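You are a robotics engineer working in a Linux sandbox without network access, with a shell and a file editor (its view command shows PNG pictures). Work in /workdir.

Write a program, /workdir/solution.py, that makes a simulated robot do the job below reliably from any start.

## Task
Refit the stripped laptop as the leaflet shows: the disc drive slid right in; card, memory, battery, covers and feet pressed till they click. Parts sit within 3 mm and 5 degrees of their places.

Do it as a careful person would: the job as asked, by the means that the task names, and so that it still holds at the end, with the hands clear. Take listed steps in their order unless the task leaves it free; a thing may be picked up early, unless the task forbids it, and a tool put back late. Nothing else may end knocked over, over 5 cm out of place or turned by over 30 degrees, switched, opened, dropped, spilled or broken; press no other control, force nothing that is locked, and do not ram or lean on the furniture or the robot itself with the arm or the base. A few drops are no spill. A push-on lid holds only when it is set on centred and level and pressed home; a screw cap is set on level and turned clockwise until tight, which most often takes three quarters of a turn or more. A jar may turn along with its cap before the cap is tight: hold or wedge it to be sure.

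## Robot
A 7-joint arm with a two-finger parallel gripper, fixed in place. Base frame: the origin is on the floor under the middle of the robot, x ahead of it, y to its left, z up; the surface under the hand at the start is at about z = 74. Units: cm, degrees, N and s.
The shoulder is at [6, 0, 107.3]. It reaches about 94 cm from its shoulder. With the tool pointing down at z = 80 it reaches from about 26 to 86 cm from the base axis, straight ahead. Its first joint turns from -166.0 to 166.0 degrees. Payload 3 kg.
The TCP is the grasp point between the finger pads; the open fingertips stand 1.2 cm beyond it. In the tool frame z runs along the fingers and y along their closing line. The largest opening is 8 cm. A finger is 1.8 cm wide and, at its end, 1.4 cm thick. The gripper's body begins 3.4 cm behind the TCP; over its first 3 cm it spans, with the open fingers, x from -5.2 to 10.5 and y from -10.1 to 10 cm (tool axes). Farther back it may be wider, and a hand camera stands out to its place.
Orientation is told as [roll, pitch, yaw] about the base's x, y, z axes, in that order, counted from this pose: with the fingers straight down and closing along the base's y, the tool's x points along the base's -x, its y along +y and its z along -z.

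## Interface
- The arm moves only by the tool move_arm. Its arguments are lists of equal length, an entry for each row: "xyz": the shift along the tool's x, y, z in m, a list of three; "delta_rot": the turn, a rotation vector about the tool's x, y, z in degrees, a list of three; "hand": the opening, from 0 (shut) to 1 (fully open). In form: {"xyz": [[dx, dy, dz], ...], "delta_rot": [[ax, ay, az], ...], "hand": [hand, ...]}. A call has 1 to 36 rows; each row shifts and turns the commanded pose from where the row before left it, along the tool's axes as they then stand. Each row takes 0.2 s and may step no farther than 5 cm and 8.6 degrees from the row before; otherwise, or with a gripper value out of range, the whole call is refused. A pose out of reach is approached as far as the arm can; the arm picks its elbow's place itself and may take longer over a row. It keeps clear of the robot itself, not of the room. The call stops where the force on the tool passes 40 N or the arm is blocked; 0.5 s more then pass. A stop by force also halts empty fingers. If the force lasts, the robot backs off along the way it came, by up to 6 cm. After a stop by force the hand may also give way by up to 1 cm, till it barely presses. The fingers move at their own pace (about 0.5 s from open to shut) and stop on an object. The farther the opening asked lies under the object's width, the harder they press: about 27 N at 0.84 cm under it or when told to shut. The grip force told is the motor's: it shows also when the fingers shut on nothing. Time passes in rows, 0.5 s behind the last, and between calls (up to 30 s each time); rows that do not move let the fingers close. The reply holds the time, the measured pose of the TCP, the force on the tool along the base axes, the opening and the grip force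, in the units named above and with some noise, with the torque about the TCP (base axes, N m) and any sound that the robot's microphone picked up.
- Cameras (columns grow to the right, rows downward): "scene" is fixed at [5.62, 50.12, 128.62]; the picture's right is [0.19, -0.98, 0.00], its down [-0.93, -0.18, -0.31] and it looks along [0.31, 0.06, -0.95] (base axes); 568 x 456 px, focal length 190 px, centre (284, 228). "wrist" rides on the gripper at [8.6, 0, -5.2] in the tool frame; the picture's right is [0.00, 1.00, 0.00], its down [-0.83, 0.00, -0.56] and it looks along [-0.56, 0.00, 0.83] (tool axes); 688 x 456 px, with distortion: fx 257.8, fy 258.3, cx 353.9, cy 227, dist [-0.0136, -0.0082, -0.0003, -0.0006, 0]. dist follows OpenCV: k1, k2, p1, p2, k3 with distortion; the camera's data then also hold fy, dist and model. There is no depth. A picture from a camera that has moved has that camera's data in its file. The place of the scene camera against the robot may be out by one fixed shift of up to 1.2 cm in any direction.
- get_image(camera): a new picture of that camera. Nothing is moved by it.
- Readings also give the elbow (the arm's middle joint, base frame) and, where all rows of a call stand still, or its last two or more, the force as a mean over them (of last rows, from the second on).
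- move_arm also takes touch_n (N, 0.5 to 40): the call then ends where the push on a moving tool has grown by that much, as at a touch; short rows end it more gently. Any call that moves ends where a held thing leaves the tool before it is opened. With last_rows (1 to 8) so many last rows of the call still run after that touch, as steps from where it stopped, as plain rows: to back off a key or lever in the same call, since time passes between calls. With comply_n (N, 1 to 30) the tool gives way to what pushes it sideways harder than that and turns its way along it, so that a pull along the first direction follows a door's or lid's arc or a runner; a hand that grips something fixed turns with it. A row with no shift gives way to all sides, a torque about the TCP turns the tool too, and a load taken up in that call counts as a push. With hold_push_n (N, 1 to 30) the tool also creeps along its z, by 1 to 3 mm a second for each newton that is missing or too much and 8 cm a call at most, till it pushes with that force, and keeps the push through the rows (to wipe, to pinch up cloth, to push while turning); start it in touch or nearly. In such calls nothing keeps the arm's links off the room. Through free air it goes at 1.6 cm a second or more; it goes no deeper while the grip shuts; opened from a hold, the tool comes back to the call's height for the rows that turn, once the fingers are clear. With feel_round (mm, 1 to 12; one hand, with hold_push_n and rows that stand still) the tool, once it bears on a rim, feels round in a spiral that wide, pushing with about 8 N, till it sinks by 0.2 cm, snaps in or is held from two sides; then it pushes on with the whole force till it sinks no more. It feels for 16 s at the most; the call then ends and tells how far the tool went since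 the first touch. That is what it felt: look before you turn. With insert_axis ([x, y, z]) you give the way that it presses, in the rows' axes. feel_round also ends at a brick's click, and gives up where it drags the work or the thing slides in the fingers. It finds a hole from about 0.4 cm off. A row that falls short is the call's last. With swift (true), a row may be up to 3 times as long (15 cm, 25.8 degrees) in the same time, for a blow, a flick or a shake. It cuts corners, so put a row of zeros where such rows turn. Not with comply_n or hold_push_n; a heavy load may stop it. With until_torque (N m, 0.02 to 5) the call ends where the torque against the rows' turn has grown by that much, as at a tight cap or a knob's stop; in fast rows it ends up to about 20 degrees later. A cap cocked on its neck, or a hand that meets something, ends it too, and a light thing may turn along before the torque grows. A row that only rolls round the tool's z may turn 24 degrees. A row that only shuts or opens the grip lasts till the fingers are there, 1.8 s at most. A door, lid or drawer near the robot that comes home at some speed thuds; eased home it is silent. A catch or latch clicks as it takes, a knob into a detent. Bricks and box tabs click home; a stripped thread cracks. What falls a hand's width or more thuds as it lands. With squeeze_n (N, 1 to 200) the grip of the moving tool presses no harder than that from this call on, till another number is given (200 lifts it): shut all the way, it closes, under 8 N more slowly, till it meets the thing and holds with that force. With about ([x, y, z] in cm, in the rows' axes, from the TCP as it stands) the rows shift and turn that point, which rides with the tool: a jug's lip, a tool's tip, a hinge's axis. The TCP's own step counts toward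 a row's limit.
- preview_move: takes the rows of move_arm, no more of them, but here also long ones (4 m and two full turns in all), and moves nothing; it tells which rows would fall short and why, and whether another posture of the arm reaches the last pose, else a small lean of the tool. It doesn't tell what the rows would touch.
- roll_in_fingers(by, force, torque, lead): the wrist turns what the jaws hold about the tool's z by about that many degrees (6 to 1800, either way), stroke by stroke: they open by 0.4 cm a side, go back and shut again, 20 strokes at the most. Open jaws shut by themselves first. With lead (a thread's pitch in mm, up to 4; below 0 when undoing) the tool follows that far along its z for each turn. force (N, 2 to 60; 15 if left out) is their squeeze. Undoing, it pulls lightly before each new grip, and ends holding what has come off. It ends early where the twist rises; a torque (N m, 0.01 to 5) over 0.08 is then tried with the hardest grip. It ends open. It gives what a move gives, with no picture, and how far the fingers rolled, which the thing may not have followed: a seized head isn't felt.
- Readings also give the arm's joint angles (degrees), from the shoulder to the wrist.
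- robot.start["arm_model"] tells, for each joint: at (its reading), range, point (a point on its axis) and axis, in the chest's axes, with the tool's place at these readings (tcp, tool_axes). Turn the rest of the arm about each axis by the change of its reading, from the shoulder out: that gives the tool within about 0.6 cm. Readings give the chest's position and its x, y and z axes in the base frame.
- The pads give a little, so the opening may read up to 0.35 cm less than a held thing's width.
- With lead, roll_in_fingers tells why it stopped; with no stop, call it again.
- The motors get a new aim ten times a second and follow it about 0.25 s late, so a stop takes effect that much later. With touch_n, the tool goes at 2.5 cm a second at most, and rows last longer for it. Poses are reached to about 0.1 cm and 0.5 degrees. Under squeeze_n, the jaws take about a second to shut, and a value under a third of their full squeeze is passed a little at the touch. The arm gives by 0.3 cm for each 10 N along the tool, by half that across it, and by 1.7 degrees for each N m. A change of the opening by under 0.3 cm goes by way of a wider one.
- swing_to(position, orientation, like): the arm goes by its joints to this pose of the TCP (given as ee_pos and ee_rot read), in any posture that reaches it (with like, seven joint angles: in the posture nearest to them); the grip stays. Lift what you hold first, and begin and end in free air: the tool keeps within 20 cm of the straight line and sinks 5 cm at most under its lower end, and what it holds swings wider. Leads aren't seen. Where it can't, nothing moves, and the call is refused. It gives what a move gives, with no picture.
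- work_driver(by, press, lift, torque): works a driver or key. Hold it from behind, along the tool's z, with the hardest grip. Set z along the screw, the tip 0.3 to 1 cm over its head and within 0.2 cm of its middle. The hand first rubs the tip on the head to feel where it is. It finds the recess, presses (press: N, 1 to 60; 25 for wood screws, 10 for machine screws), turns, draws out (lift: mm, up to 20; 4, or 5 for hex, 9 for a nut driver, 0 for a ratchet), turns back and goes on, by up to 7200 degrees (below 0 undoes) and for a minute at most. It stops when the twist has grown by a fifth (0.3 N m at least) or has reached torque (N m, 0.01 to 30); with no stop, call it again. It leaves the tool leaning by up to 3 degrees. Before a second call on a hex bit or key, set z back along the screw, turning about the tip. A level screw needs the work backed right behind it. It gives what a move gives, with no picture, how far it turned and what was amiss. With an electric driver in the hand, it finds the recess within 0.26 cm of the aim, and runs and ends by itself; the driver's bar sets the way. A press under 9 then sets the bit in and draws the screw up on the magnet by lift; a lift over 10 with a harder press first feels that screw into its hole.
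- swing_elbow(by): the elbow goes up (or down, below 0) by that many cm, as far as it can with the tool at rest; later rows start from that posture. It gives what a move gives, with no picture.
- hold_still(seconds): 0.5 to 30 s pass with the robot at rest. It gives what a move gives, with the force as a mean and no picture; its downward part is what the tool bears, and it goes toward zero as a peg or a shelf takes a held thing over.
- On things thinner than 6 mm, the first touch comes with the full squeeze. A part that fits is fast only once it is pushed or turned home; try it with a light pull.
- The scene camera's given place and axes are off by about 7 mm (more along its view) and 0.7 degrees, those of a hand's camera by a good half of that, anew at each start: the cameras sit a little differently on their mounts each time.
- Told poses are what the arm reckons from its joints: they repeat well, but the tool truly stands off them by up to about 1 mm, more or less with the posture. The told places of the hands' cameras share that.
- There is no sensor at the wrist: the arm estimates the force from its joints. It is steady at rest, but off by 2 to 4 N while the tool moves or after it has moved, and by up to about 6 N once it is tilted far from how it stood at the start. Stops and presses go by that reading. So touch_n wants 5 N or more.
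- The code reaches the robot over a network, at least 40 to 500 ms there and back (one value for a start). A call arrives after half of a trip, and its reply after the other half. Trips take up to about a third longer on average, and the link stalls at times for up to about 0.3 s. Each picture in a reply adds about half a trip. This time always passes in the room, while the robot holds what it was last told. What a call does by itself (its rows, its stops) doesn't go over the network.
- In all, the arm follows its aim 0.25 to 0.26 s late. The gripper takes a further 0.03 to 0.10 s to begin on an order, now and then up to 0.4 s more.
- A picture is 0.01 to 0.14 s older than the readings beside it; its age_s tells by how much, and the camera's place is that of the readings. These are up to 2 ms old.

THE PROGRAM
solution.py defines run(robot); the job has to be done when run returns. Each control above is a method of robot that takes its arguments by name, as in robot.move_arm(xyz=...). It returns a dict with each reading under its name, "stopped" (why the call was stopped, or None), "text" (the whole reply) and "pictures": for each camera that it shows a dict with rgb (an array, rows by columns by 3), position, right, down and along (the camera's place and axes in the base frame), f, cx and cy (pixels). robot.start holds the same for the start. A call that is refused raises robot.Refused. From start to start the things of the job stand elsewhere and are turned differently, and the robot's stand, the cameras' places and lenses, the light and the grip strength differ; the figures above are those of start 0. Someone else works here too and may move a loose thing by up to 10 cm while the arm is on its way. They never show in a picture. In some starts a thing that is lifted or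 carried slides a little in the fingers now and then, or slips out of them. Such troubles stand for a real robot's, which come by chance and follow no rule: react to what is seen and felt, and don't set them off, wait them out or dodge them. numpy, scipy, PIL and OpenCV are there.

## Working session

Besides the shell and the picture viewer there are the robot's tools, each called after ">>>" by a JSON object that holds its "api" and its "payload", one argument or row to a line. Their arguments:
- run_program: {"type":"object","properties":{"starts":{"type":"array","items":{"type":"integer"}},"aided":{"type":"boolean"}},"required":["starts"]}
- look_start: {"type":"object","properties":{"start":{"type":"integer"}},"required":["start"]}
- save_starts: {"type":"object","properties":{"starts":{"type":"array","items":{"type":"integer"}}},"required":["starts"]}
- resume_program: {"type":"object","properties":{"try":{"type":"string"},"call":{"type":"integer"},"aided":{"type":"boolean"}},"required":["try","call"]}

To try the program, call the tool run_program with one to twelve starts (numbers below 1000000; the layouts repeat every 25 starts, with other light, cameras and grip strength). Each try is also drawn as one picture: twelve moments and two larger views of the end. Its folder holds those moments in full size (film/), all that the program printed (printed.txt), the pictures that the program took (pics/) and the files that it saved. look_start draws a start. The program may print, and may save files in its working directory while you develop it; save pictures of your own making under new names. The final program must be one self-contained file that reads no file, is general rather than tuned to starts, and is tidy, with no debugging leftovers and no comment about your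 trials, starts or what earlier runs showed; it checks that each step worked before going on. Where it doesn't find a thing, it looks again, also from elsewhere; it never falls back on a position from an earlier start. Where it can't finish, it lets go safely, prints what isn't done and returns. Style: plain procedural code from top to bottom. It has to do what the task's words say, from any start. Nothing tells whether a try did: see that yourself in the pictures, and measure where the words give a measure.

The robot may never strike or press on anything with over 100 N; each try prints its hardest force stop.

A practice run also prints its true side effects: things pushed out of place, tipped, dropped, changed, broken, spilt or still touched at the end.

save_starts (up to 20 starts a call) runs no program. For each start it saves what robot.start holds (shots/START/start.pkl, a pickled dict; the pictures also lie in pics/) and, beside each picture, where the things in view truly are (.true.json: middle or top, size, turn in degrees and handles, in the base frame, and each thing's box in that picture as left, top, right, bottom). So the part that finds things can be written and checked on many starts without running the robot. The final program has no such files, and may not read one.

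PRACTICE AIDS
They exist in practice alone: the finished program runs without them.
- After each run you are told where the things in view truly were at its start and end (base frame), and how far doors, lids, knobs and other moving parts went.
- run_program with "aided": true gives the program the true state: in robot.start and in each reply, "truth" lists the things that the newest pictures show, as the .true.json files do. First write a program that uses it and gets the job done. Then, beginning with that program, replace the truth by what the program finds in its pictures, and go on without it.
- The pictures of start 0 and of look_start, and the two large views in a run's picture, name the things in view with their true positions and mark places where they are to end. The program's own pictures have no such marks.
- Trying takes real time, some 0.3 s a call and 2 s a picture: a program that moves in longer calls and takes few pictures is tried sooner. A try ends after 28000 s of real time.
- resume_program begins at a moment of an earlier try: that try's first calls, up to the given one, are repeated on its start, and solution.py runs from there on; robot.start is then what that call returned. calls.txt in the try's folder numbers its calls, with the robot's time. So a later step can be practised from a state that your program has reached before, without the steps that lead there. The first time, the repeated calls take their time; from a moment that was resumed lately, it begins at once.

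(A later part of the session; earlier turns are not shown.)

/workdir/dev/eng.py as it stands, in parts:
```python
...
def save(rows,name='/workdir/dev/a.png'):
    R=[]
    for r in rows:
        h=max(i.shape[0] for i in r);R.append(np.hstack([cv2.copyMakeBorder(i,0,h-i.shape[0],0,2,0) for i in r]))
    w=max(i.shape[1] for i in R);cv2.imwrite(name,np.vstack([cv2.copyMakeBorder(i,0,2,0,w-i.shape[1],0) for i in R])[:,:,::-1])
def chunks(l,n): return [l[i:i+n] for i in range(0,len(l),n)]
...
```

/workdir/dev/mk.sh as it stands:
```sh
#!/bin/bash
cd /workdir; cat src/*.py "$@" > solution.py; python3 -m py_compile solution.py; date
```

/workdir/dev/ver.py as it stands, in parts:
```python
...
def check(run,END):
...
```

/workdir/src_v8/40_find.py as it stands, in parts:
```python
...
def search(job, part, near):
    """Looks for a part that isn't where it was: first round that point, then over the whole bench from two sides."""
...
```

>>> {"api": "run_program", "payload": {
  "starts": [701,703,704,705,707,708,710,713,714,715,718,720]
}}

```text
start 701: the program ran to its end; ended at 1138 s after 731 calls; force stops 0; side effects: none; picture: runs/066_start701/film.png
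truly, at the start (base frame, cm): laptop processor middle [13.9, -30.1, 75.3], turned -133.0 degrees; heat pipe middle [73.6, -9.5, 75.9], turned -135.0 degrees; laptop fan middle [9.8, -34.5, 75.8], turned -135.0 degrees; small solid-state disk middle [12.1, -45.8, 75.7], turned -47.0 degrees; slim disc drive middle [52.9, 6.2, 76.2], turned -116.0 degrees; wireless card middle [5.0, -38.6, 75.2], turned -121.0 degrees; laptop memory stick middle [21.0, -34.6, 75.4], turned -135.0 degrees; laptop memory stick middle [16.1, -39.5, 75.4], turned -137.0 degrees; long battery pack middle [70.9, 18.5, 75.1], turned -24.0 degrees; vented bay cover middle [65.0, -5.3, 75.8], turned -135.0 degrees; plain bay cover middle [28.5, -51.4, 75.8], turned -135.0 degrees; push-in foot middle [42.4, -42.1, 74.8], turned 29.0 degrees; push-in foot middle [50.0, -34.8, 74.8], turned 157.0 degrees; stripped laptop middle [40.7, -20.9, 75.6], turned -135.0 degrees; leaflet middle [57.5, -54.7, 87.3], turned -127.0 degrees
truly, at the end (base frame, cm): slim disc drive middle [45.6, -10.9, 76.1], turned -135.0 degrees; long battery pack middle [47.0, -27.2, 76.3], turned -135.0 degrees; vented bay cover middle [36.8, -26.3, 77.5], turned -135.0 degrees; plain bay cover middle [31.0, -20.5, 77.5], turned -135.0 degrees; push-in foot middle [56.4, -17.5, 77.5], turned 44.0 degrees; push-in foot middle [37.3, -36.5, 77.5], turned 45.0 degrees; stripped laptop middle [40.6, -20.8, 75.6], turned -135.0 degrees; leaflet middle [57.5, -54.7, 87.3], turned -127.0 degrees
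1 fan 78 OK grip slid#101[-0.04, -0.05, -5.04] put_ insp:0.01,0.14,-0.08,-1.2,-0.08,-0.12
12 foot 652 OK grip slid#682[0.39, -0.29, 8.7] put_ insp:0.03,0.04,0.08,1.5,-0.51,0.06 snap pres
fitted 13 clicks 8 calls 731 t 1137.7 real 1295 L [ 40.62 -20.72  74.03] -135.45

start 703: the program ran to its end; ended at 1112 s after 821 calls; force stops 0; side effects: none; picture: runs/066_start703/film.png
truly, at the start (base frame, cm): laptop processor middle [46.8, 25.2, 74.5], turned -43.0 degrees; heat pipe middle [23.7, 80.6, 75.9], turned -45.0 degrees; laptop fan middle [48.6, 16.8, 75.8], turned -45.0 degrees; small solid-state disk middle [60.2, 18.8, 75.7], turned 44.0 degrees; slim disc drive middle [10.2, 62.6, 76.2], turned -45.0 degrees; wireless card middle [53.0, 12.3, 75.2], turned -45.0 degrees; laptop memory stick middle [51.5, 31.0, 75.4], turned -40.0 degrees; laptop memory stick middle [56.8, 27.2, 75.2], turned -40.0 degrees; long battery pack middle [5.5, 78.0, 75.2], turned 51.0 degrees; vented bay cover middle [18.9, 71.3, 75.8], turned -44.0 degrees; plain bay cover middle [65.5, 35.6, 75.8], turned -45.0 degrees; push-in foot middle [72.1, 46.0, 74.8], turned 136.0 degrees; push-in foot middle [36.9, 25.4, 74.8], turned 56.0 degrees; stripped laptop middle [35.0, 47.7, 75.6], turned -45.0 degrees
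truly, at the end (base frame, cm): slim disc drive middle [24.9, 52.8, 76.1], turned -45.0 degrees; long battery pack middle [41.3, 54.2, 76.3], turned -45.0 degrees; vented bay cover middle [40.4, 44.0, 77.5], turned -45.0 degrees; plain bay cover middle [34.6, 38.2, 77.5], turned -45.0 degrees; push-in foot middle [50.6, 44.5, 77.5], turned -45.0 degrees; push-in foot middle [31.6, 63.6, 77.5], turned 135.0 degrees; stripped laptop middle [34.9, 47.8, 75.6], turned -45.0 degrees; leaflet middle [59.4, 74.7, 87.3], turned -50.0 degrees
8 vented cover 417 OK grip slid#441[1.22, -0.08, 0.75] put_ insp:0.31,0.06,0.05,0.49,0.12,-0.52 pres insp:-1.6,-0.12,0.35,-0.52,3.5,0.58 grip snap put_
9 plain cover 556 OK grip slid#583[0.01, 0.27, 0.07] snap put_
10 battery 594 OK sear grip put_ grip put_ insp:0.01,0.03,0.99,5.5,-0.83,-0.17 snap pres
fitted 13 clicks 8 calls 821 t 1112.2 real 1357 L [34.9  47.87 74.09] -45.18

start 704: the program ran to its end; ended at 903 s after 662 calls; force stops 1, the hardest at 40 N; side effects: none; picture: runs/066_start704/film.png
truly, at the start (base frame, cm): laptop processor middle [43.6, 15.8, 75.5], turned -50.0 degrees; heat pipe middle [23.7, 73.6, 75.9], turned -45.0 degrees; laptop fan middle [49.4, 9.9, 75.8], turned -41.0 degrees; small solid-state disk middle [60.0, 11.7, 75.7], turned 45.0 degrees; slim disc drive middle [10.2, 55.6, 76.2], turned -45.0 degrees; wireless card middle [54.0, 4.5, 75.5], turned -45.0 degrees; laptop memory stick middle [49.8, 20.9, 75.4], turned -30.0 degrees; laptop memory stick middle [55.6, 18.1, 75.4], turned -47.0 degrees; long battery pack middle [-2.6, 69.1, 75.2], turned -150.0 degrees; vented bay cover middle [19.4, 65.0, 75.8], turned -45.0 degrees; plain bay cover middle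 [65.5, 28.5, 75.8], turned -45.0 degrees; push-in foot middle [55.7, 27.4, 75.1], turned -50.0 degrees; push-in foot middle [57.3, 41.5, 74.8], turned 179.0 degrees; stripped laptop middle [35.0, 40.7, 75.6], turned -45.0 degrees
truly, at the end (base frame, cm): slim disc drive middle [24.8, 45.7, 76.1], turned -45.0 degrees; long battery pack middle [41.2, 47.3, 76.3], turned -45.0 degrees; vented bay cover middle [40.3, 37.0, 77.5], turned -45.0 degrees; plain bay cover middle [34.5, 31.3, 77.5], turned -45.0 degrees; push-in foot middle [31.5, 56.7, 77.5], turned 135.0 degrees; push-in foot middle [50.5, 37.5, 77.5], turned 134.0 degrees; stripped laptop middle [34.8, 40.9, 75.6], turned -45.0 degrees; leaflet middle [58.3, 67.4, 87.3], turned -51.0 degrees
1 fan 76 OK grip slid#102[-0.01, -0.05, -4.98] put_ insp:0.02,0.03,-0.06,-1.4,-0.53,0.55
6 disk 296 OK grip slid#320[-0.0, 0.27, 0.29] put_ insp:-0.01,0.01,0.02,-0.21,-0.08,0.3
7 drive 337 OK FORCE#354 line star push
fitted 13 clicks 8 calls 662 t 902.4 real 1128 L [34.8  40.87 74.04] -45.01

start 705: the program ran to its end; ended at 1058 s after 675 calls; force stops 0; side effects: none; picture: runs/066_start705/film.png
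truly, at the start (base frame, cm): laptop processor middle [43.8, 7.5, 75.5], turned -48.0 degrees; heat pipe middle [23.7, 66.5, 75.9], turned -45.0 degrees; laptop fan middle [48.6, 2.7, 75.8], turned -45.0 degrees; small solid-state disk middle [59.3, 4.4, 75.7], turned 41.0 degrees; slim disc drive middle [10.2, 48.5, 76.2], turned -45.0 degrees; wireless card middle [53.8, -2.3, 75.5], turned -46.0 degrees; laptop memory stick middle [48.6, 13.1, 75.4], turned -41.0 degrees; laptop memory stick middle [55.6, 10.7, 75.4], turned -45.0 degrees; long battery pack middle [-3.7, 65.1, 75.1], turned -101.0 degrees; vented bay cover middle [19.3, 58.2, 75.8], turned -44.0 degrees; plain bay cover middle [65.7, 21.5, 75.8], turned -48.0 degrees; push-in foot middle [52.5, 46.1, 74.8], turned -103.0 degrees; push-in foot middle [71.2, 36.5, 74.8], turned 122.0 degrees; stripped laptop middle [35.0, 33.6, 75.6], turned -45.0 degrees
truly, at the end (base frame, cm): slim disc drive middle [24.8, 38.7, 76.1], turned -45.0 degrees; long battery pack middle [41.3, 40.2, 76.3], turned -45.0 degrees; vented bay cover middle [40.3, 29.9, 77.5], turned -45.0 degrees; plain bay cover middle [34.4, 24.1, 77.5], turned -45.0 degrees; push-in foot middle [50.5, 30.3, 77.5], turned -45.0 degrees; stripped laptop middle [34.8, 33.7, 75.6], turned -45.0 degrees; leaflet middle [59.9, 61.5, 87.3], turned -42.0 degrees
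1 fan 83 OK grip slid#105[-0.05, -0.05, -5.34] put_ insp:0.04,-0.04,-0.05,-1.9,-0.48,-0.36
2 heat pipe 117 OK grip SLIP#142 put_:False sear grip put_ insp:-0.01,-0,0.06,0.45,0.06,-0.19
6 disk 332 OK grip slid#355[-0.02, 0.44, -1.45] put_ insp:0.02,0.03,0.02,-0.17,0.05,0.31
fitted 13 clicks 8 calls 675 t 1057.8 real 1231 L [34.79 33.66 74.03] -45.18

start 707: the program ran to its end; ended at 1061 s after 689 calls; force stops 1, the hardest at 40 N; side effects: none; picture: runs/066_start707/film.png
truly, at the start (base frame, cm): laptop processor middle [44.3, 21.1, 75.3], turned -47.0 degrees; heat pipe middle [23.7, 80.6, 75.9], turned -45.0 degrees; laptop fan middle [48.6, 16.8, 75.8], turned -45.0 degrees; small solid-state disk middle [60.0, 18.7, 75.7], turned 45.0 degrees; slim disc drive middle [7.0, 62.3, 76.2], turned 116.0 degrees; wireless card middle [54.4, 11.1, 75.5], turned -46.0 degrees; laptop memory stick middle [50.3, 28.8, 75.4], turned -54.0 degrees; laptop memory stick middle [54.6, 24.2, 75.4], turned -45.0 degrees; long battery pack middle [-3.0, 77.4, 75.2], turned -164.0 degrees; vented bay cover middle [20.1, 73.0, 75.8], turned -46.0 degrees; plain bay cover middle [64.9, 35.1, 75.8], turned -42.0 degrees; push-in foot middle [56.2, 32.8, 75.1], turned -46.0 degrees; push-in foot middle [30.8, 28.6, 74.8], turned -161.0 degrees
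truly, at the end (base frame, cm): slim disc drive middle [24.8, 52.9, 76.1], turned -45.0 degrees; long battery pack middle [41.2, 54.4, 76.3], turned -45.0 degrees; vented bay cover middle [40.2, 44.1, 77.5], turned -45.0 degrees; plain bay cover middle [34.4, 38.4, 77.5], turned -45.0 degrees; push-in foot middle [31.5, 63.8, 77.5], turned 135.0 degrees; push-in foot middle [50.5, 44.5, 77.5], turned -46.0 degrees; stripped laptop middle [34.7, 48.0, 75.6], turned -45.0 degrees; leaflet middle [59.5, 68.7, 87.3], turned -42.0 degrees
1 fan 80 OK grip slid#101[-0.04, 0.43, 0.63] put_ insp:-0.03,-0.1,-0.07,-2.1,0.29,-0.2
7 drive 338 OK FORCE#352 line line star push
fitted 13 clicks 8 calls 689 t 1060.2 real 1280 L [34.7  47.97 74.03] -45.49

start 708: the program ran to its end; ended at 976 s after 696 calls; force stops 5, the hardest at 40 N; side effects: none; picture: runs/066_start708/film.png
truly, at the start (base frame, cm): laptop processor middle [44.4, 15.5, 75.5], turned -52.0 degrees; heat pipe middle [23.7, 73.6, 75.9], turned -45.0 degrees; laptop fan middle [48.6, 9.8, 75.8], turned -45.0 degrees; small solid-state disk middle [60.0, 11.7, 75.7], turned 45.0 degrees; slim disc drive middle [6.8, 54.3, 76.2], turned 144.0 degrees; wireless card middle [54.0, 4.4, 75.5], turned -55.0 degrees; laptop memory stick middle [54.7, 24.9, 75.0], turned -61.0 degrees; laptop memory stick middle [57.4, 19.6, 75.2], turned -47.0 degrees; long battery pack middle [2.9, 72.3, 75.2], turned 39.0 degrees; vented bay cover middle [19.4, 65.0, 75.8], turned -45.0 degrees; plain bay cover middle [65.9, 28.3, 75.8], turned -48.0 degrees; push-in foot middle [36.2, 17.4, 74.8], turned -94.0 degrees; push-in foot middle [58.7, 1.7, 74.8], turned -40.0 degrees; stripped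 laptop middle [35.0, 40.7, 75.6], turned -45.0 degrees; leaflet middle [58.5, 66.8, 87.3], turned -50.0 degrees
truly, at the end (base frame, cm): slim disc drive middle [24.8, 45.8, 76.1], turned -45.0 degrees; long battery pack middle [41.2, 47.3, 76.3], turned -45.0 degrees; vented bay cover middle [40.2, 37.0, 77.5], turned -45.0 degrees; plain bay cover middle [34.4, 31.3, 77.5], turned -45.0 degrees; push-in foot middle [50.5, 37.5, 77.5], turned 135.0 degrees; push-in foot middle [31.5, 56.7, 77.5], turned 135.0 degrees; stripped laptop middle [34.7, 40.9, 75.6], turned -45.0 degrees; leaflet middle [58.5, 66.8, 87.3], turned -50.0 degrees
7 drive 327 OK FORCE#342 line FORCE#368 FORCE#369 FORCE#370 line line star push
10 battery 517 OK grip put_ grip put_ insp:-0.01,0.03,0.6,-0.06,-0.06,-0.03 FORCE#616 snap pres
fitted 13 clicks 8 calls 696 t 975.7 real 1178 L [34.84 40.84 74.05] -45.04

start 710: the program ran to its end; ended at 1092 s after 698 calls; force stops 0; side effects: none; picture: runs/066_start710/film.png
truly, at the start (base frame, cm): laptop processor middle [40.4, 18.5, 75.5], turned -53.0 degrees; heat pipe middle [20.1, 77.1, 75.9], turned -45.0 degrees; laptop fan middle [45.1, 13.3, 75.8], turned -45.0 degrees; small solid-state disk middle [56.5, 15.2, 75.7], turned 45.0 degrees; slim disc drive middle [3.0, 57.9, 76.2], turned -137.0 degrees; wireless card middle [51.9, 10.2, 74.5], turned -30.0 degrees; laptop memory stick middle [47.4, 26.8, 75.4], turned -46.0 degrees; laptop memory stick middle [51.1, 20.6, 75.4], turned -45.0 degrees; long battery pack middle [-7.3, 74.8, 75.1], turned -160.0 degrees; vented bay cover middle [15.8, 68.9, 75.8], turned -48.0 degrees; plain bay cover middle [62.0, 32.0, 75.8], turned -45.0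 degrees; push-in foot middle [50.0, 52.7, 74.8], turned -64.0 degrees; push-in foot middle [55.6, 46.4, 74.8], turned -53.0 degrees; stripped laptop middle [31.5, 44.2, 75.6], turned -45.0 degrees; leaflet middle [62.3, 62.6, 87.3], turned -35.0 degrees
truly, at the end (base frame, cm): slim disc drive middle [21.2, 49.3, 76.1], turned -45.0 degrees; long battery pack middle [37.7, 50.7, 76.4], turned -45.0 degrees; vented bay cover middle [36.6, 40.4, 77.5], turned -45.0 degrees; plain bay cover middle [30.8, 34.7, 77.5], turned -45.0 degrees; push-in foot middle [46.9, 40.9, 77.5], turned -46.0 degrees; push-in foot middle [27.9, 60.1, 77.5], turned -46.0 degrees; stripped laptop middle [31.1, 44.3, 75.6], turned -45.0 degrees; leaflet middle [62.3, 62.6, 87.3], turned -35.0 degrees
fitted 13 clicks 8 calls 698 t 1091.3 real 1155 L [31.09 44.25 73.97] -45.34

start 713: the program ran to its end; ended at 1103 s after 708 calls; force stops 0; side effects: none; picture: runs/066_start713/film.png
truly, at the start (base frame, cm): laptop processor middle [47.4, 10.8, 75.5], turned -35.0 degrees; heat pipe middle [27.2, 70.0, 75.9], turned -45.0 degrees; laptop fan middle [52.1, 6.5, 75.8], turned -42.0 degrees; small solid-state disk middle [63.6, 8.1, 75.7], turned 45.0 degrees; slim disc drive middle [13.7, 52.0, 76.2], turned -45.0 degrees; wireless card middle [56.0, 2.6, 74.5], turned -49.0 degrees; laptop memory stick middle [56.2, 19.7, 75.3], turned -58.0 degrees; laptop memory stick middle [59.3, 14.2, 75.4], turned -46.0 degrees; long battery pack middle [8.6, 66.2, 75.2], turned 43.0 degrees; vented bay cover middle [23.8, 61.8, 75.8], turned -45.0 degrees; plain bay cover middle [69.1, 25.0, 75.8], turned -45.0 degrees; push-in foot middle [39.9, 58.2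, 74.8], turned 149.0 degrees; push-in foot middle [70.3, 13.8, 75.1], turned 80.0 degrees; stripped laptop middle [38.5, 37.1, 75.6], turned -45.0 degrees
truly, at the end (base frame, cm): slim disc drive middle [28.4, 42.2, 76.1], turned -45.0 degrees; long battery pack middle [44.8, 43.6, 76.3], turned -46.0 degrees; vented bay cover middle [43.8, 33.3, 77.5], turned -45.0 degrees; plain bay cover middle [38.0, 27.6, 77.5], turned -45.0 degrees; push-in foot middle [54.1, 33.8, 77.5], turned 134.0 degrees; push-in foot middle [35.1, 53.0, 77.5], turned 135.0 degrees; stripped laptop middle [38.3, 37.2, 75.6], turned -45.0 degrees; leaflet middle [57.0, 63.3, 87.3], turned -47.0 degrees
3 card 174 OK grip SLIP#196 put_:False sear grip slid#222[0.24, -0.26, 4.43] put_ insp:-0,0.01,0.14,0.49,-0.22,0.84 snap pres
fitted 13 clicks 8 calls 708 t 1102.7 real 1243 L [38.31 37.16 74.01] -45.48

start 714: the program ran to its end; ended at 970 s after 706 calls; force stops 4, the hardest at 40 N; side effects: none; picture: runs/066_start714/film.png
truly, at the start (base frame, cm): laptop processor middle [13.6, -30.2, 75.2], turned -142.0 degrees; heat pipe middle [73.6, -9.5, 75.9], turned -135.0 degrees; laptop fan middle [9.8, -34.5, 75.8], turned -135.0 degrees; small solid-state disk middle [11.7, -45.9, 75.7], turned -45.0 degrees; slim disc drive middle [52.2, 6.6, 76.2], turned 117.0 degrees; wireless card middle [4.6, -39.1, 75.5], turned -136.0 degrees; laptop memory stick middle [21.3, -34.7, 75.4], turned -141.0 degrees; laptop memory stick middle [16.2, -40.0, 75.4], turned -123.0 degrees; long battery pack middle [71.1, 20.8, 74.9], turned -29.0 degrees; vented bay cover middle [65.0, -5.3, 75.8], turned -135.0 degrees; plain bay cover middle [28.5,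 -51.4, 75.8], turned -135.0 degrees; push-in foot middle [47.8, -36.5, 74.8], turned -96.0 degrees; stripped laptop middle [40.7, -20.9, 75.6], turned -135.0 degrees; leaflet middle [66.8, -42.3, 87.3], turned -130.0 degrees
truly, at the end (base frame, cm): slim disc drive middle [45.7, -10.7, 76.1], turned -135.0 degrees; long battery pack middle [47.2, -27.1, 76.3], turned -135.0 degrees; vented bay cover middle [36.9, -26.2, 77.5], turned -136.0 degrees; plain bay cover middle [31.1, -20.3, 77.5], turned -135.0 degrees; push-in foot middle [56.5, -17.4, 77.5], turned 44.0 degrees; push-in foot middle [37.4, -36.4, 77.5], turned 44.0 degrees; stripped laptop middle [40.8, -20.7, 75.6], turned -135.0 degrees; leaflet middle [66.8, -42.3, 87.3], turned -130.0 degrees
7 drive 359 OK FORCE#374 FORCE#375 line FORCE#399 FORCE#400 line star push
fitted 13 clicks 8 calls 706 t 969.5 real 1185 L [ 40.77 -20.47  74.05] -135.42

start 715: the program ran to its end; ended at 893 s after 663 calls; force stops 0; side effects: none; picture: runs/066_start715/film.png
truly, at the start (base frame, cm): laptop processor middle [11.5, -40.2, 75.5], turned -136.0 degrees; heat pipe middle [70.0, -20.1, 75.9], turned -135.0 degrees; laptop fan middle [6.2, -45.1, 75.8], turned -135.0 degrees; small solid-state disk middle [8.1, -56.5, 75.7], turned -45.0 degrees; slim disc drive middle [52.0, -6.6, 76.2], turned -135.0 degrees; wireless card middle [1.7, -50.7, 75.5], turned -131.0 degrees; laptop memory stick middle [17.1, -45.2, 75.4], turned -132.0 degrees; laptop memory stick middle [13.6, -51.1, 75.4], turned -135.0 degrees; long battery pack middle [70.5, 8.8, 74.9], turned 138.0 degrees; vented bay cover middle [61.4, -15.9, 75.8], turned -135.0 degrees; plain bay cover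 middle [24.5, -61.0, 75.8], turned -135.0 degrees; push-in foot middle [37.8, -52.4, 74.8], turned 34.0 degrees; push-in foot middle [18.7, -28.5, 74.8], turned -174.0 degrees; stripped laptop middle [37.1, -31.5, 75.6], turned -135.0 degrees
truly, at the end (base frame, cm): slim disc drive middle [42.1, -21.3, 76.1], turned -135.0 degrees; long battery pack middle [43.6, -37.7, 76.3], turned -135.0 degrees; vented bay cover middle [33.3, -36.8, 77.5], turned -135.0 degrees; plain bay cover middle [27.6, -30.9, 77.5], turned -135.0 degrees; push-in foot middle [33.8, -47.0, 77.5], turned 46.0 degrees; push-in foot middle [53.0, -28.0, 77.5], turned -135.0 degrees; stripped laptop middle [37.2, -31.3, 75.6], turned -135.0 degrees; leaflet middle [61.4, -56.7, 87.3], turned -133.0 degrees
1 fan 79 OK grip slid#99[0.13, 0.44, 0.5] put_ insp:0.01,-0.06,-0.05,-1.9,-0.81,-0.75
fitted 13 clicks 8 calls 663 t 892.7 real 1114 L [ 37.12 -31.38  74.06] -135.29

start 718: the program ran to its end; ended at 978 s after 666 calls; force stops 0; side effects: none; picture: runs/066_start718/film.png
truly, at the start (base frame, cm): laptop processor middle [39.8, 18.3, 75.5], turned -38.0 degrees; heat pipe middle [20.1, 77.1, 75.9], turned -45.0 degrees; laptop fan middle [45.1, 13.3, 75.8], turned -45.0 degrees; small solid-state disk middle [56.3, 15.5, 75.7], turned 44.0 degrees; slim disc drive middle [3.0, 56.5, 76.2], turned -62.0 degrees; wireless card middle [48.7, 9.7, 74.5], turned -48.0 degrees; laptop memory stick middle [46.5, 25.2, 75.4], turned -45.0 degrees; laptop memory stick middle [51.3, 21.4, 75.4], turned -39.0 degrees; long battery pack middle [-4.8, 77.3, 75.1], turned -164.0 degrees; vented bay cover middle [15.3, 67.8, 75.8], turned -47.0 degrees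; plain bay cover middle [62.0, 32.0, 75.8], turned -45.0 degrees; push-in foot middle [69.6, 45.9, 74.8], turned 145.0 degrees; push-in foot middle [49.6, 57.4, 74.8], turned -92.0 degrees; stripped laptop middle [31.5, 44.2, 75.6], turned -45.0 degrees
truly, at the end (base frame, cm): slim disc drive middle [21.4, 49.2, 76.1], turned -45.0 degrees; long battery pack middle [37.8, 50.7, 76.3], turned -45.0 degrees; vented bay cover middle [36.9, 40.4, 77.5], turned -45.0 degrees; plain bay cover middle [31.1, 34.6, 77.5], turned -45.0 degrees; push-in foot middle [47.1, 40.9, 77.5], turned 135.0 degrees; push-in foot middle [28.1, 60.0, 77.5], turned -45.0 degrees; stripped laptop middle [31.4, 44.3, 75.6], turned -45.0 degrees; leaflet middle [57.1, 72.4, 87.3], turned -43.0 degrees
fitted 13 clicks 8 calls 666 t 978.0 real 1155 L [31.29 44.22 74.02] -45.24

start 720: the program ran to its end; ended at 930 s after 699 calls; force stops 2, the hardest at 40 N; side effects: none; picture: runs/066_start720/film.png
truly, at the start (base frame, cm): laptop processor middle [51.1, 22.6, 75.5], turned -39.0 degrees; heat pipe middle [30.7, 80.6, 75.9], turned -45.0 degrees; laptop fan middle [55.7, 16.8, 75.8], turned -45.0 degrees; small solid-state disk middle [66.7, 19.1, 75.7], turned 48.0 degrees; slim disc drive middle [15.0, 58.4, 76.2], turned 38.0 degrees; wireless card middle [61.6, 11.4, 75.5], turned -42.0 degrees; laptop memory stick middle [57.7, 28.9, 75.4], turned -42.0 degrees; laptop memory stick middle [65.7, 27.7, 75.0], turned -49.0 degrees; long battery pack middle [9.4, 73.3, 75.2], turned 45.0 degrees; vented bay cover middle [26.5, 72.1, 75.8], turned -45.0 degrees; plain bay cover middle [72.6, 35.6, 75.8], turned -45.0 degrees; push-in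 foot middle [68.2, 10.6, 74.8], turned -22.0 degrees; push-in foot middle [54.2, 63.1, 74.8], turned -95.0 degrees
truly, at the end (base frame, cm): slim disc drive middle [31.9, 52.8, 76.1], turned -45.0 degrees; long battery pack middle [48.4, 54.3, 76.3], turned -45.0 degrees; vented bay cover middle [47.4, 44.0, 77.5], turned -45.0 degrees; plain bay cover middle [41.6, 38.2, 77.5], turned -45.0 degrees; push-in foot middle [38.6, 63.6, 77.5], turned 135.0 degrees; push-in foot middle [57.6, 44.5, 77.5], turned -45.0 degrees; stripped laptop middle [41.9, 47.8, 75.6], turned -45.0 degrees; leaflet middle [71.1, 66.3, 87.3], turned -48.0 degrees
5 memory 248 OK grip put_ insp:0.01,0.01,0.13,0.1,0.42,0.89 FORCE#294 snap pres
7 drive 333 OK FORCE#348 line line star push
fitted 13 clicks 8 calls 699 t 929.5 real 1192 L [41.98 47.83 74.12] -44.91
```

```bash
cd /workdir; cat dev/ver.py; echo ------; cat dev/bays.py
```

```text
exec(open('/workdir/dev/eng.py').read())
import json
def check(run,END):
  tiles=[];print('start  worst xy / z of drive, battery, covers, feet (true end positions)')
  for st,(L,yaw,P) in END.items():
    T=pose([*L,74],yaw)
    want=np.array([(-10.5,-3.6,2.15),(0,9.02,2.33),(6.6,1.2,3.5),(6.6,-7,3.5),(13.5,8.8,3.5),(-13.5,8.8,3.5)])
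    best=None
    for dy in np.arange(-.5,.51,.1):
        Q=apply(inverse(T@pose(yaw=dy)),P);e=np.array([q-want[np.argmin(np.linalg.norm(want-q,axis=1))] for q in Q])
        if best is None or (e**2).sum()<(best**2).sum(): best=e
    print(st,np.linalg.norm(best,axis=1))
    fs=sorted(glob.glob(f'/workdir/runs/{run}_start{st}/pics/*_wrist.json'),key=lambda f:int(os.path.basename(f).split('_')[0]))
    V=[]
    for f in fs:
        c=json.load(open(f));p,a=np.array(c['position']),np.array(c['along']);V.append((f,c,apply(inverse(T),p+a*(76.5-p[2])/a[2]),p[2]-74))
    k=[i for i,v in enumerate(V) if length(v[2][:2]-[-18,-3.6])<6 and int(os.path.basename(v[0]).split('_')[0])>280][0]
    j=[i for i in range(k) if length(V[i][2][:2]-[11.6,-7])<5][-1]
    x,y=np.meshgrid(np.arange(-4,17,.05),np.arange(6,-12,-.05));pts=apply(T,np.stack([x,y,0*x+2.6],-1))
    f,c,_,_=V[j-1];v=make_view(dict(c,rgb=cv2.imread(f[:-4]+'png')[...,::-1]))
    f,c,_,_=V[j];w=make_view(dict(c,rgb=cv2.imread(f[:-4]+'png')[...,::-1]))
    ok=in_sight(v,pts.reshape(-1,3),[]).reshape(x.shape)[...,None]
    im=np.where(ok,sample(v['image'],project(v,pts)),sample(w['image'],project(w,pts)))
    tiles.append(label((255*(im/255)**.7).astype(np.uint8),st))
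  return tiles
------
exec(open('/workdir/dev/eng.py').read())
t=[]
for run in sys.argv[1:]:
  for d in sorted(glob.glob(f'/workdir/runs/{run}_*')):
    k=min(int(f.split('_')[-1][:-4]) for f in glob.glob(d+'/job7_*.pkl'))
    ns=[n for n in sorted(int(os.path.basename(f)[1:-4]) for f in glob.glob(d+'/v*.pkl')) if n<=k][-2:]
    v,w=[load(os.path.basename(d),n) for n in ns];T=pickle.load(open(d+'/job7_%d.pkl'%k,'rb'))['laptop']
    x,y=np.meshgrid(np.arange(-4,17,.08),np.arange(6,-12,-.08));pts=apply(T,np.stack([x,y,0*x+2.6],-1))
    ok=in_sight(v,pts.reshape(-1,3),[]).reshape(x.shape)[...,None]
    im=np.where(ok,sample(v['image'],project(v,pts)),sample(w['image'],project(w,pts)))
    t.append(label((255*(im/255)**.7).astype(np.uint8),d[-3:]))
save(chunks(t,6))
```

```bash
cd /workdir; python - <<'EOF'
exec(open('dev/ver.py').read())
END={701:((40.6,-20.8),-135,[(45.6,-10.9,76.1),(47.0,-27.2,76.3),(36.8,-26.3,77.5),(31.0,-20.5,77.5),(56.4,-17.5,77.5),(37.3,-36.5,77.5)]),
703:((34.9,47.8),-45,[(24.9,52.8,76.1),(41.3,54.2,76.3),(40.4,44.0,77.5),(34.6,38.2,77.5),(50.6,44.5,77.5),(31.6,63.6,77.5)]),
704:((34.8,40.9),-45,[(24.8,45.7,76.1),(41.2,47.3,76.3),(40.3,37.0,77.5),(34.5,31.3,77.5),(31.5,56.7,77.5),(50.5,37.5,77.5)]),
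705:((34.8,33.7),-45,[(24.8,38.7,76.1),(41.3,40.2,76.3),(40.3,29.9,77.5),(34.4,24.1,77.5),(50.5,30.3,77.5)]),
707:((34.7,48.0),-45,[(24.8,52.9,76.1),(41.2,54.4,76.3),(40.2,44.1,77.5),(34.4,38.4,77.5),(31.5,63.8,77.5),(50.5,44.5,77.5)]),
708:((34.7,40.9),-45,[(24.8,45.8,76.1),(41.2,47.3,76.3),(40.2,37.0,77.5),(34.4,31.3,77.5),(50.5,37.5,77.5),(31.5,56.7,77.5)]),
710:((31.1,44.3),-45,[(21.2,49.3,76.1),(37.7,50.7,76.4),(36.6,40.4,77.5),(30.8,34.7,77.5),(46.9,40.9,77.5),(27.9,60.1,77.5)]),
713:((38.3,37.2),-45,[(28.4,42.2,76.1),(44.8,43.6,76.3),(43.8,33.3,77.5),(38.0,27.6,77.5),(54.1,33.8,77.5),(35.1,53.0,77.5)]),
714:((40.8,-20.7),-135,[(45.7,-10.7,76.1),(47.2,-27.1,76.3),(36.9,-26.2,77.5),(31.1,-20.3,77.5),(56.5,-17.4,77.5),(37.4,-36.4,77.5)]),
715:((37.2,-31.3),-135,[(42.1,-21.3,76.1),(43.6,-37.7,76.3),(33.3,-36.8,77.5),(27.6,-30.9,77.5),(33.8,-47.0,77.5),(53.0,-28.0,77.5)]),
718:((31.4,44.3),-45,[(21.4,49.2,76.1),(37.8,50.7,76.3),(36.9,40.4,77.5),(31.1,34.6,77.5),(47.1,40.9,77.5),(28.1,60.0,77.5)]),
720:((41.9,47.8),-45,[(31.9,52.8,76.1),(48.4,54.3,76.3),(47.4,44.0,77.5),(41.6,38.2,77.5),(38.6,63.6,77.5),(57.6,44.5,77.5)])}
t=check('066',END);save(chunks(t,4))
EOF
grep -B4 -A3 "limit at" runs/066_start708/log.txt | tail -9 | cut -c1-170; grep -B4 -A3 "#294" runs/066_start720/log.txt | cut -c1-170
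python - <<'EOF'
import re,glob,numpy as np
pat=re.compile(r'#(\d+) mo t(\d+) \[(.*?)\] F \[(.*?)\] w ([\d.]+)(.*)')
for f in sorted(glob.glob('/workdir/runs/066_*/log.txt')):
    part=None;calls=[];o=[]
    for l in open(f):
        if l.startswith('====='): part=l.split()[1]
        m=pat.search(l)
        if m: calls.append((float(m[5]),float(m[4].split()[2])))
        if '-> put_in True' in l and (part in('0','2') or min(c[1] for c in calls[-5:])<-5): o.append((part,[c[0] for c in calls[-4:]],calls[-2][1]))
    print(f[-11:-8],o)
EOF
```

```text
start  worst xy / z of drive, battery, covers, feet (true end positions)
701 [0.13 0.05 0.03 0.02 0.03 0.08]
703 [0.12 0.05 0.03 0.02 0.08 0.03]
704 [0.12 0.05 0.07 0.02 0.03 0.08]
705 [0.1  0.18 0.05 0.07 0.05]
707 [0.08 0.11 0.04 0.05 0.02 0.09]
708 [0.07 0.11 0.05 0.04 0.05 0.04]
710 [0.08 0.2  0.04 0.05 0.06 0.02]
713 [0.08 0.11 0.04 0.05 0.06 0.02]
714 [0.07 0.05 0.06 0.12 0.09 0.06]
715 [0.07 0.05 0.06 0.09 0.06 0.04]
718 [0.07 0.05 0.06 0.09 0.06 0.09]
720 [0.12 0.18 0.03 0.02 0.03 0.08]
--
  #612 mo t876 [-0.02  8.95  5.3   0.1   0.    0.09] F [ 1.6 -0.1 -1.7] w 0.0
  #613 mo t877 [0.   8.97 5.08 0.1  0.   0.09] F [ 1.9  0.5 -1.5] w 0.0
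  #614 mo t878 [-0.03  9.02  4.97  0.1   0.    0.09] F [ 2.7 -1.   2. ] w 0.0
  #615 mo t879 [-0.01  9.04  4.92  0.1   0.    0.09] F [ 2.6 -2.5  5.8] w 0.0
  #616 mo t880 [-0.01  9.02  4.48  0.    0.    0.09] F [ 2.4  0.7 -0.2] w 0.0 ('heard', 'snap') ('stopped in row 2', 'the force on the tool passed its limit at 40 N (the 
  ease_in [-0.01  9.05  4.47  0.    0.    0.  ] (np.float64(1.1038670882932706), -0.45, 0.45) left 0.01
  #617 mo t882 [-0.03  9.    7.02  0.    0.    0.09] F [ 1.8 -0.4 -2.2] w 0.0
-> press None
  #290 mo t416 [ 0.57 -7.01  7.49  0.   -0.2  89.93] F [-1.1  0.8 -2.4] w 0.0
  #291 mo t418 [ 0.6  -7.03  4.48  0.   -0.2  89.93] F [-0.1  2.3 -2. ] w 0.0
  #292 mo t419 [ 0.59 -7.01  4.15  0.   -0.2  89.93] F [-1.5  2.1 -1.7] w 0.0
  #293 mo t420 [ 0.6  -7.    3.94  0.   -0.2  89.93] F [-1.3 -0.3 -1.5] w 0.0
  #294 mo t421 [ 0.59 -7.    3.81 -0.1  -0.2  89.93] F [-0.4  2.8  1.6] w 0.0 ('heard', 'snap') ('stopped in row 2', 'the force on the tool passed its limit at 40 N (the 
  ease_in [ 0.61 -6.99  3.82  0.    0.   90.  ] (np.float64(0.6261065723115706), -0.45, 0.45) left -0.01
  #295 mo t423 [ 0.55 -7.02  6.26 -0.1  -0.2  89.93] F [-1.3  0.2 -1.5] w 0.0
-> press None
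701 [('0', [3.4, 3.78, 3.78, 3.78], 0.0), ('2', [3.54, 3.92, 3.67, 3.67], 1.1)]
703 [('0', [3.39, 3.82, 3.82, 3.82], -0.7), ('2', [3.55, 3.74, 3.74, 3.74], -1.1)]
704 [('0', [3.4, 3.75, 3.75, 3.75], 1.0), ('2', [3.55, 3.7, 3.7, 3.7], 0.3)]
705 [('0', [3.4, 3.8, 3.8, 3.8], 0.1), ('2', [0.88, 1.39, 1.39, 1.39], -0.4)]
707 [('0', [3.39, 3.78, 3.78, 3.78], -0.3), ('2', [3.53, 3.67, 3.67, 3.67], 0.6)]
708 [('0', [3.39, 3.86, 3.78, 3.78], -3.4), ('2', [3.51, 3.67, 3.78, 3.78], -2.4)]
710 [('0', [3.38, 3.82, 3.82, 3.82], -0.8), ('2', [3.53, 3.71, 3.71, 3.71], -0.9)]
713 [('0', [3.42, 3.72, 3.72, 3.72], -0.1), ('2', [3.54, 3.7, 3.7, 3.7], -1.0)]
714 [('0', [3.37, 3.77, 3.77, 3.77], 1.0), ('2', [3.54, 3.74, 3.74, 3.74], -0.8)]
715 [('0', [3.39, 3.8, 3.8, 3.8], 0.0), ('2', [3.54, 3.65, 3.77, 3.77], 1.0)]
718 [('0', [3.41, 3.72, 3.72, 3.72], 0.6), ('2', [3.53, 3.69, 3.69, 3.69], -1.1)]
720 [('0', [3.43, 3.73, 3.73, 3.73], -1.0), ('2', [5.5, 6.01, 6.01, 6.01], -0.2), ('9', [1.33, 1.83, 1.83, 1.83], -2.5)]
```

View /workdir/dev/a.png

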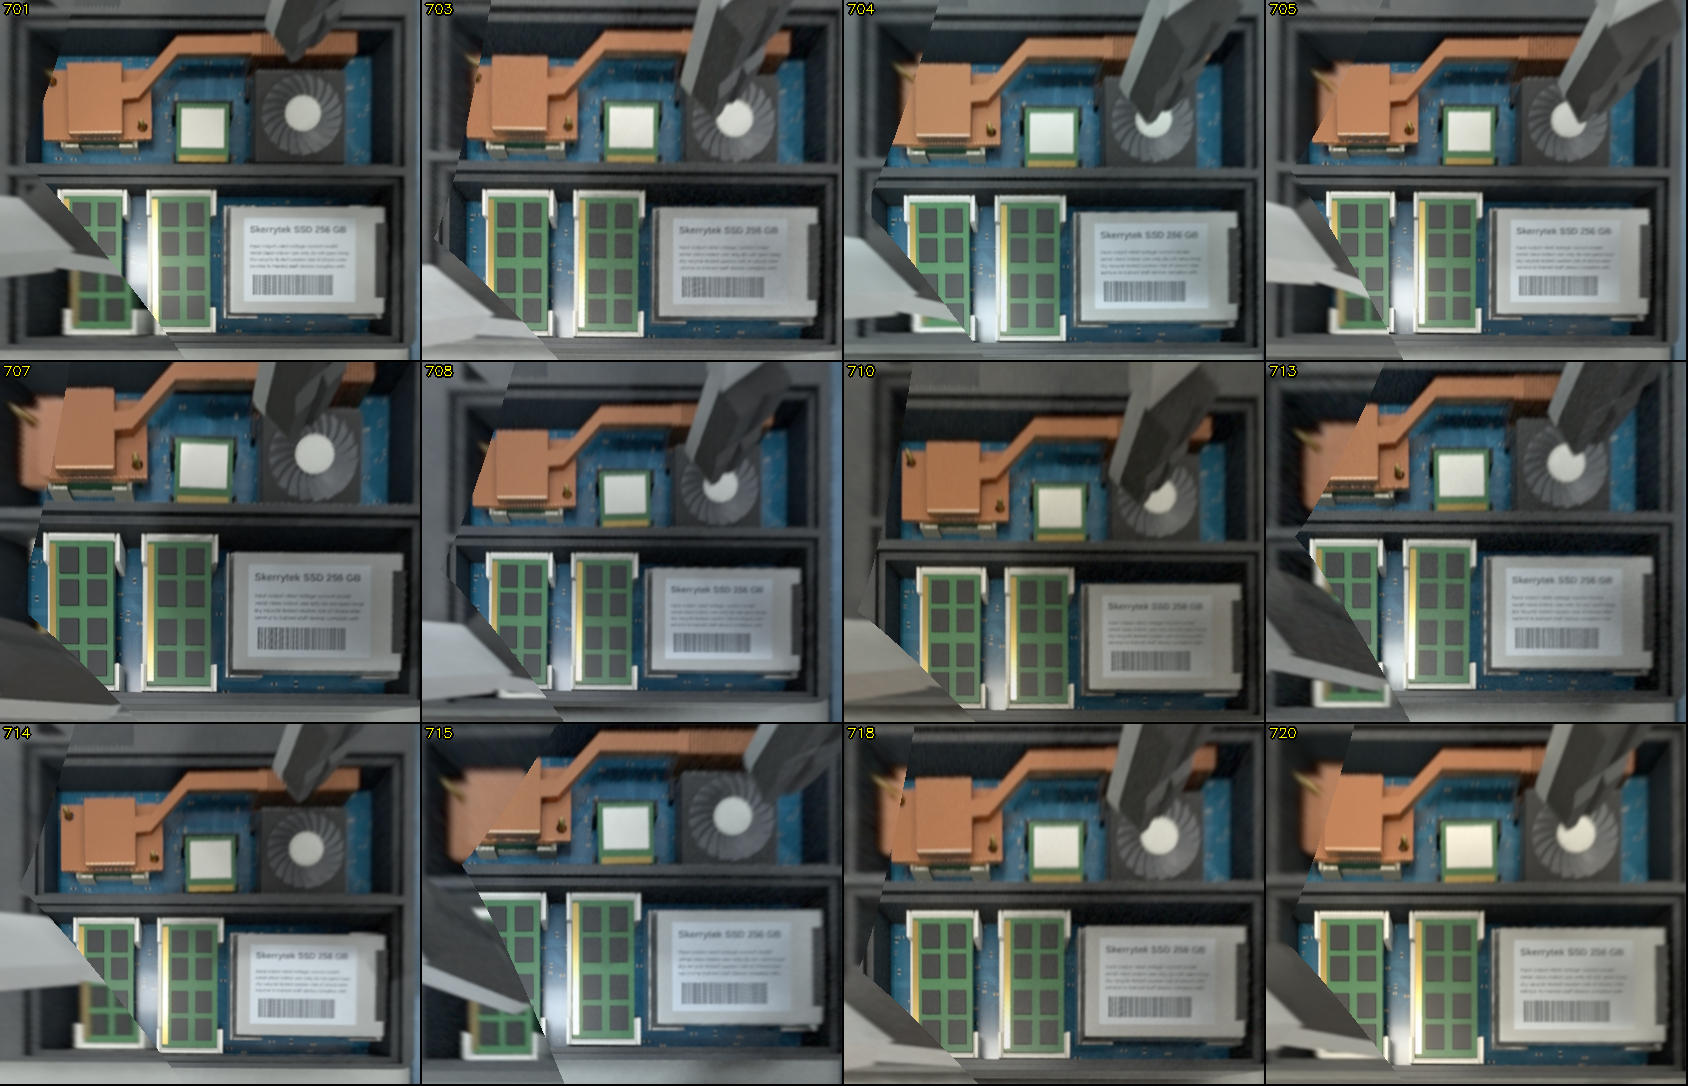

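```bash
cd /workdir; python -c "
import cv2,glob,os
fs=sorted(glob.glob('runs/066_start705/pics/*_wrist.png'),key=lambda f:int(os.path.basename(f).split('_')[0]))
im=cv2.imread('runs/066_start705/film.png')[600:]
cv2.imwrite('dev/a.png',im)"; dev/mk.sh; grep -c "" solution.py; grep -n "pickle\|open(\|truth" solution.py
```

```text
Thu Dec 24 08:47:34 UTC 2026
1702
1221:def room_to_open(job, part, tool, breadth, margin):
1230:        if room_to_open(job, part, raised(seat_of(job, part) @ grasp, lift), breadth, margin):
```

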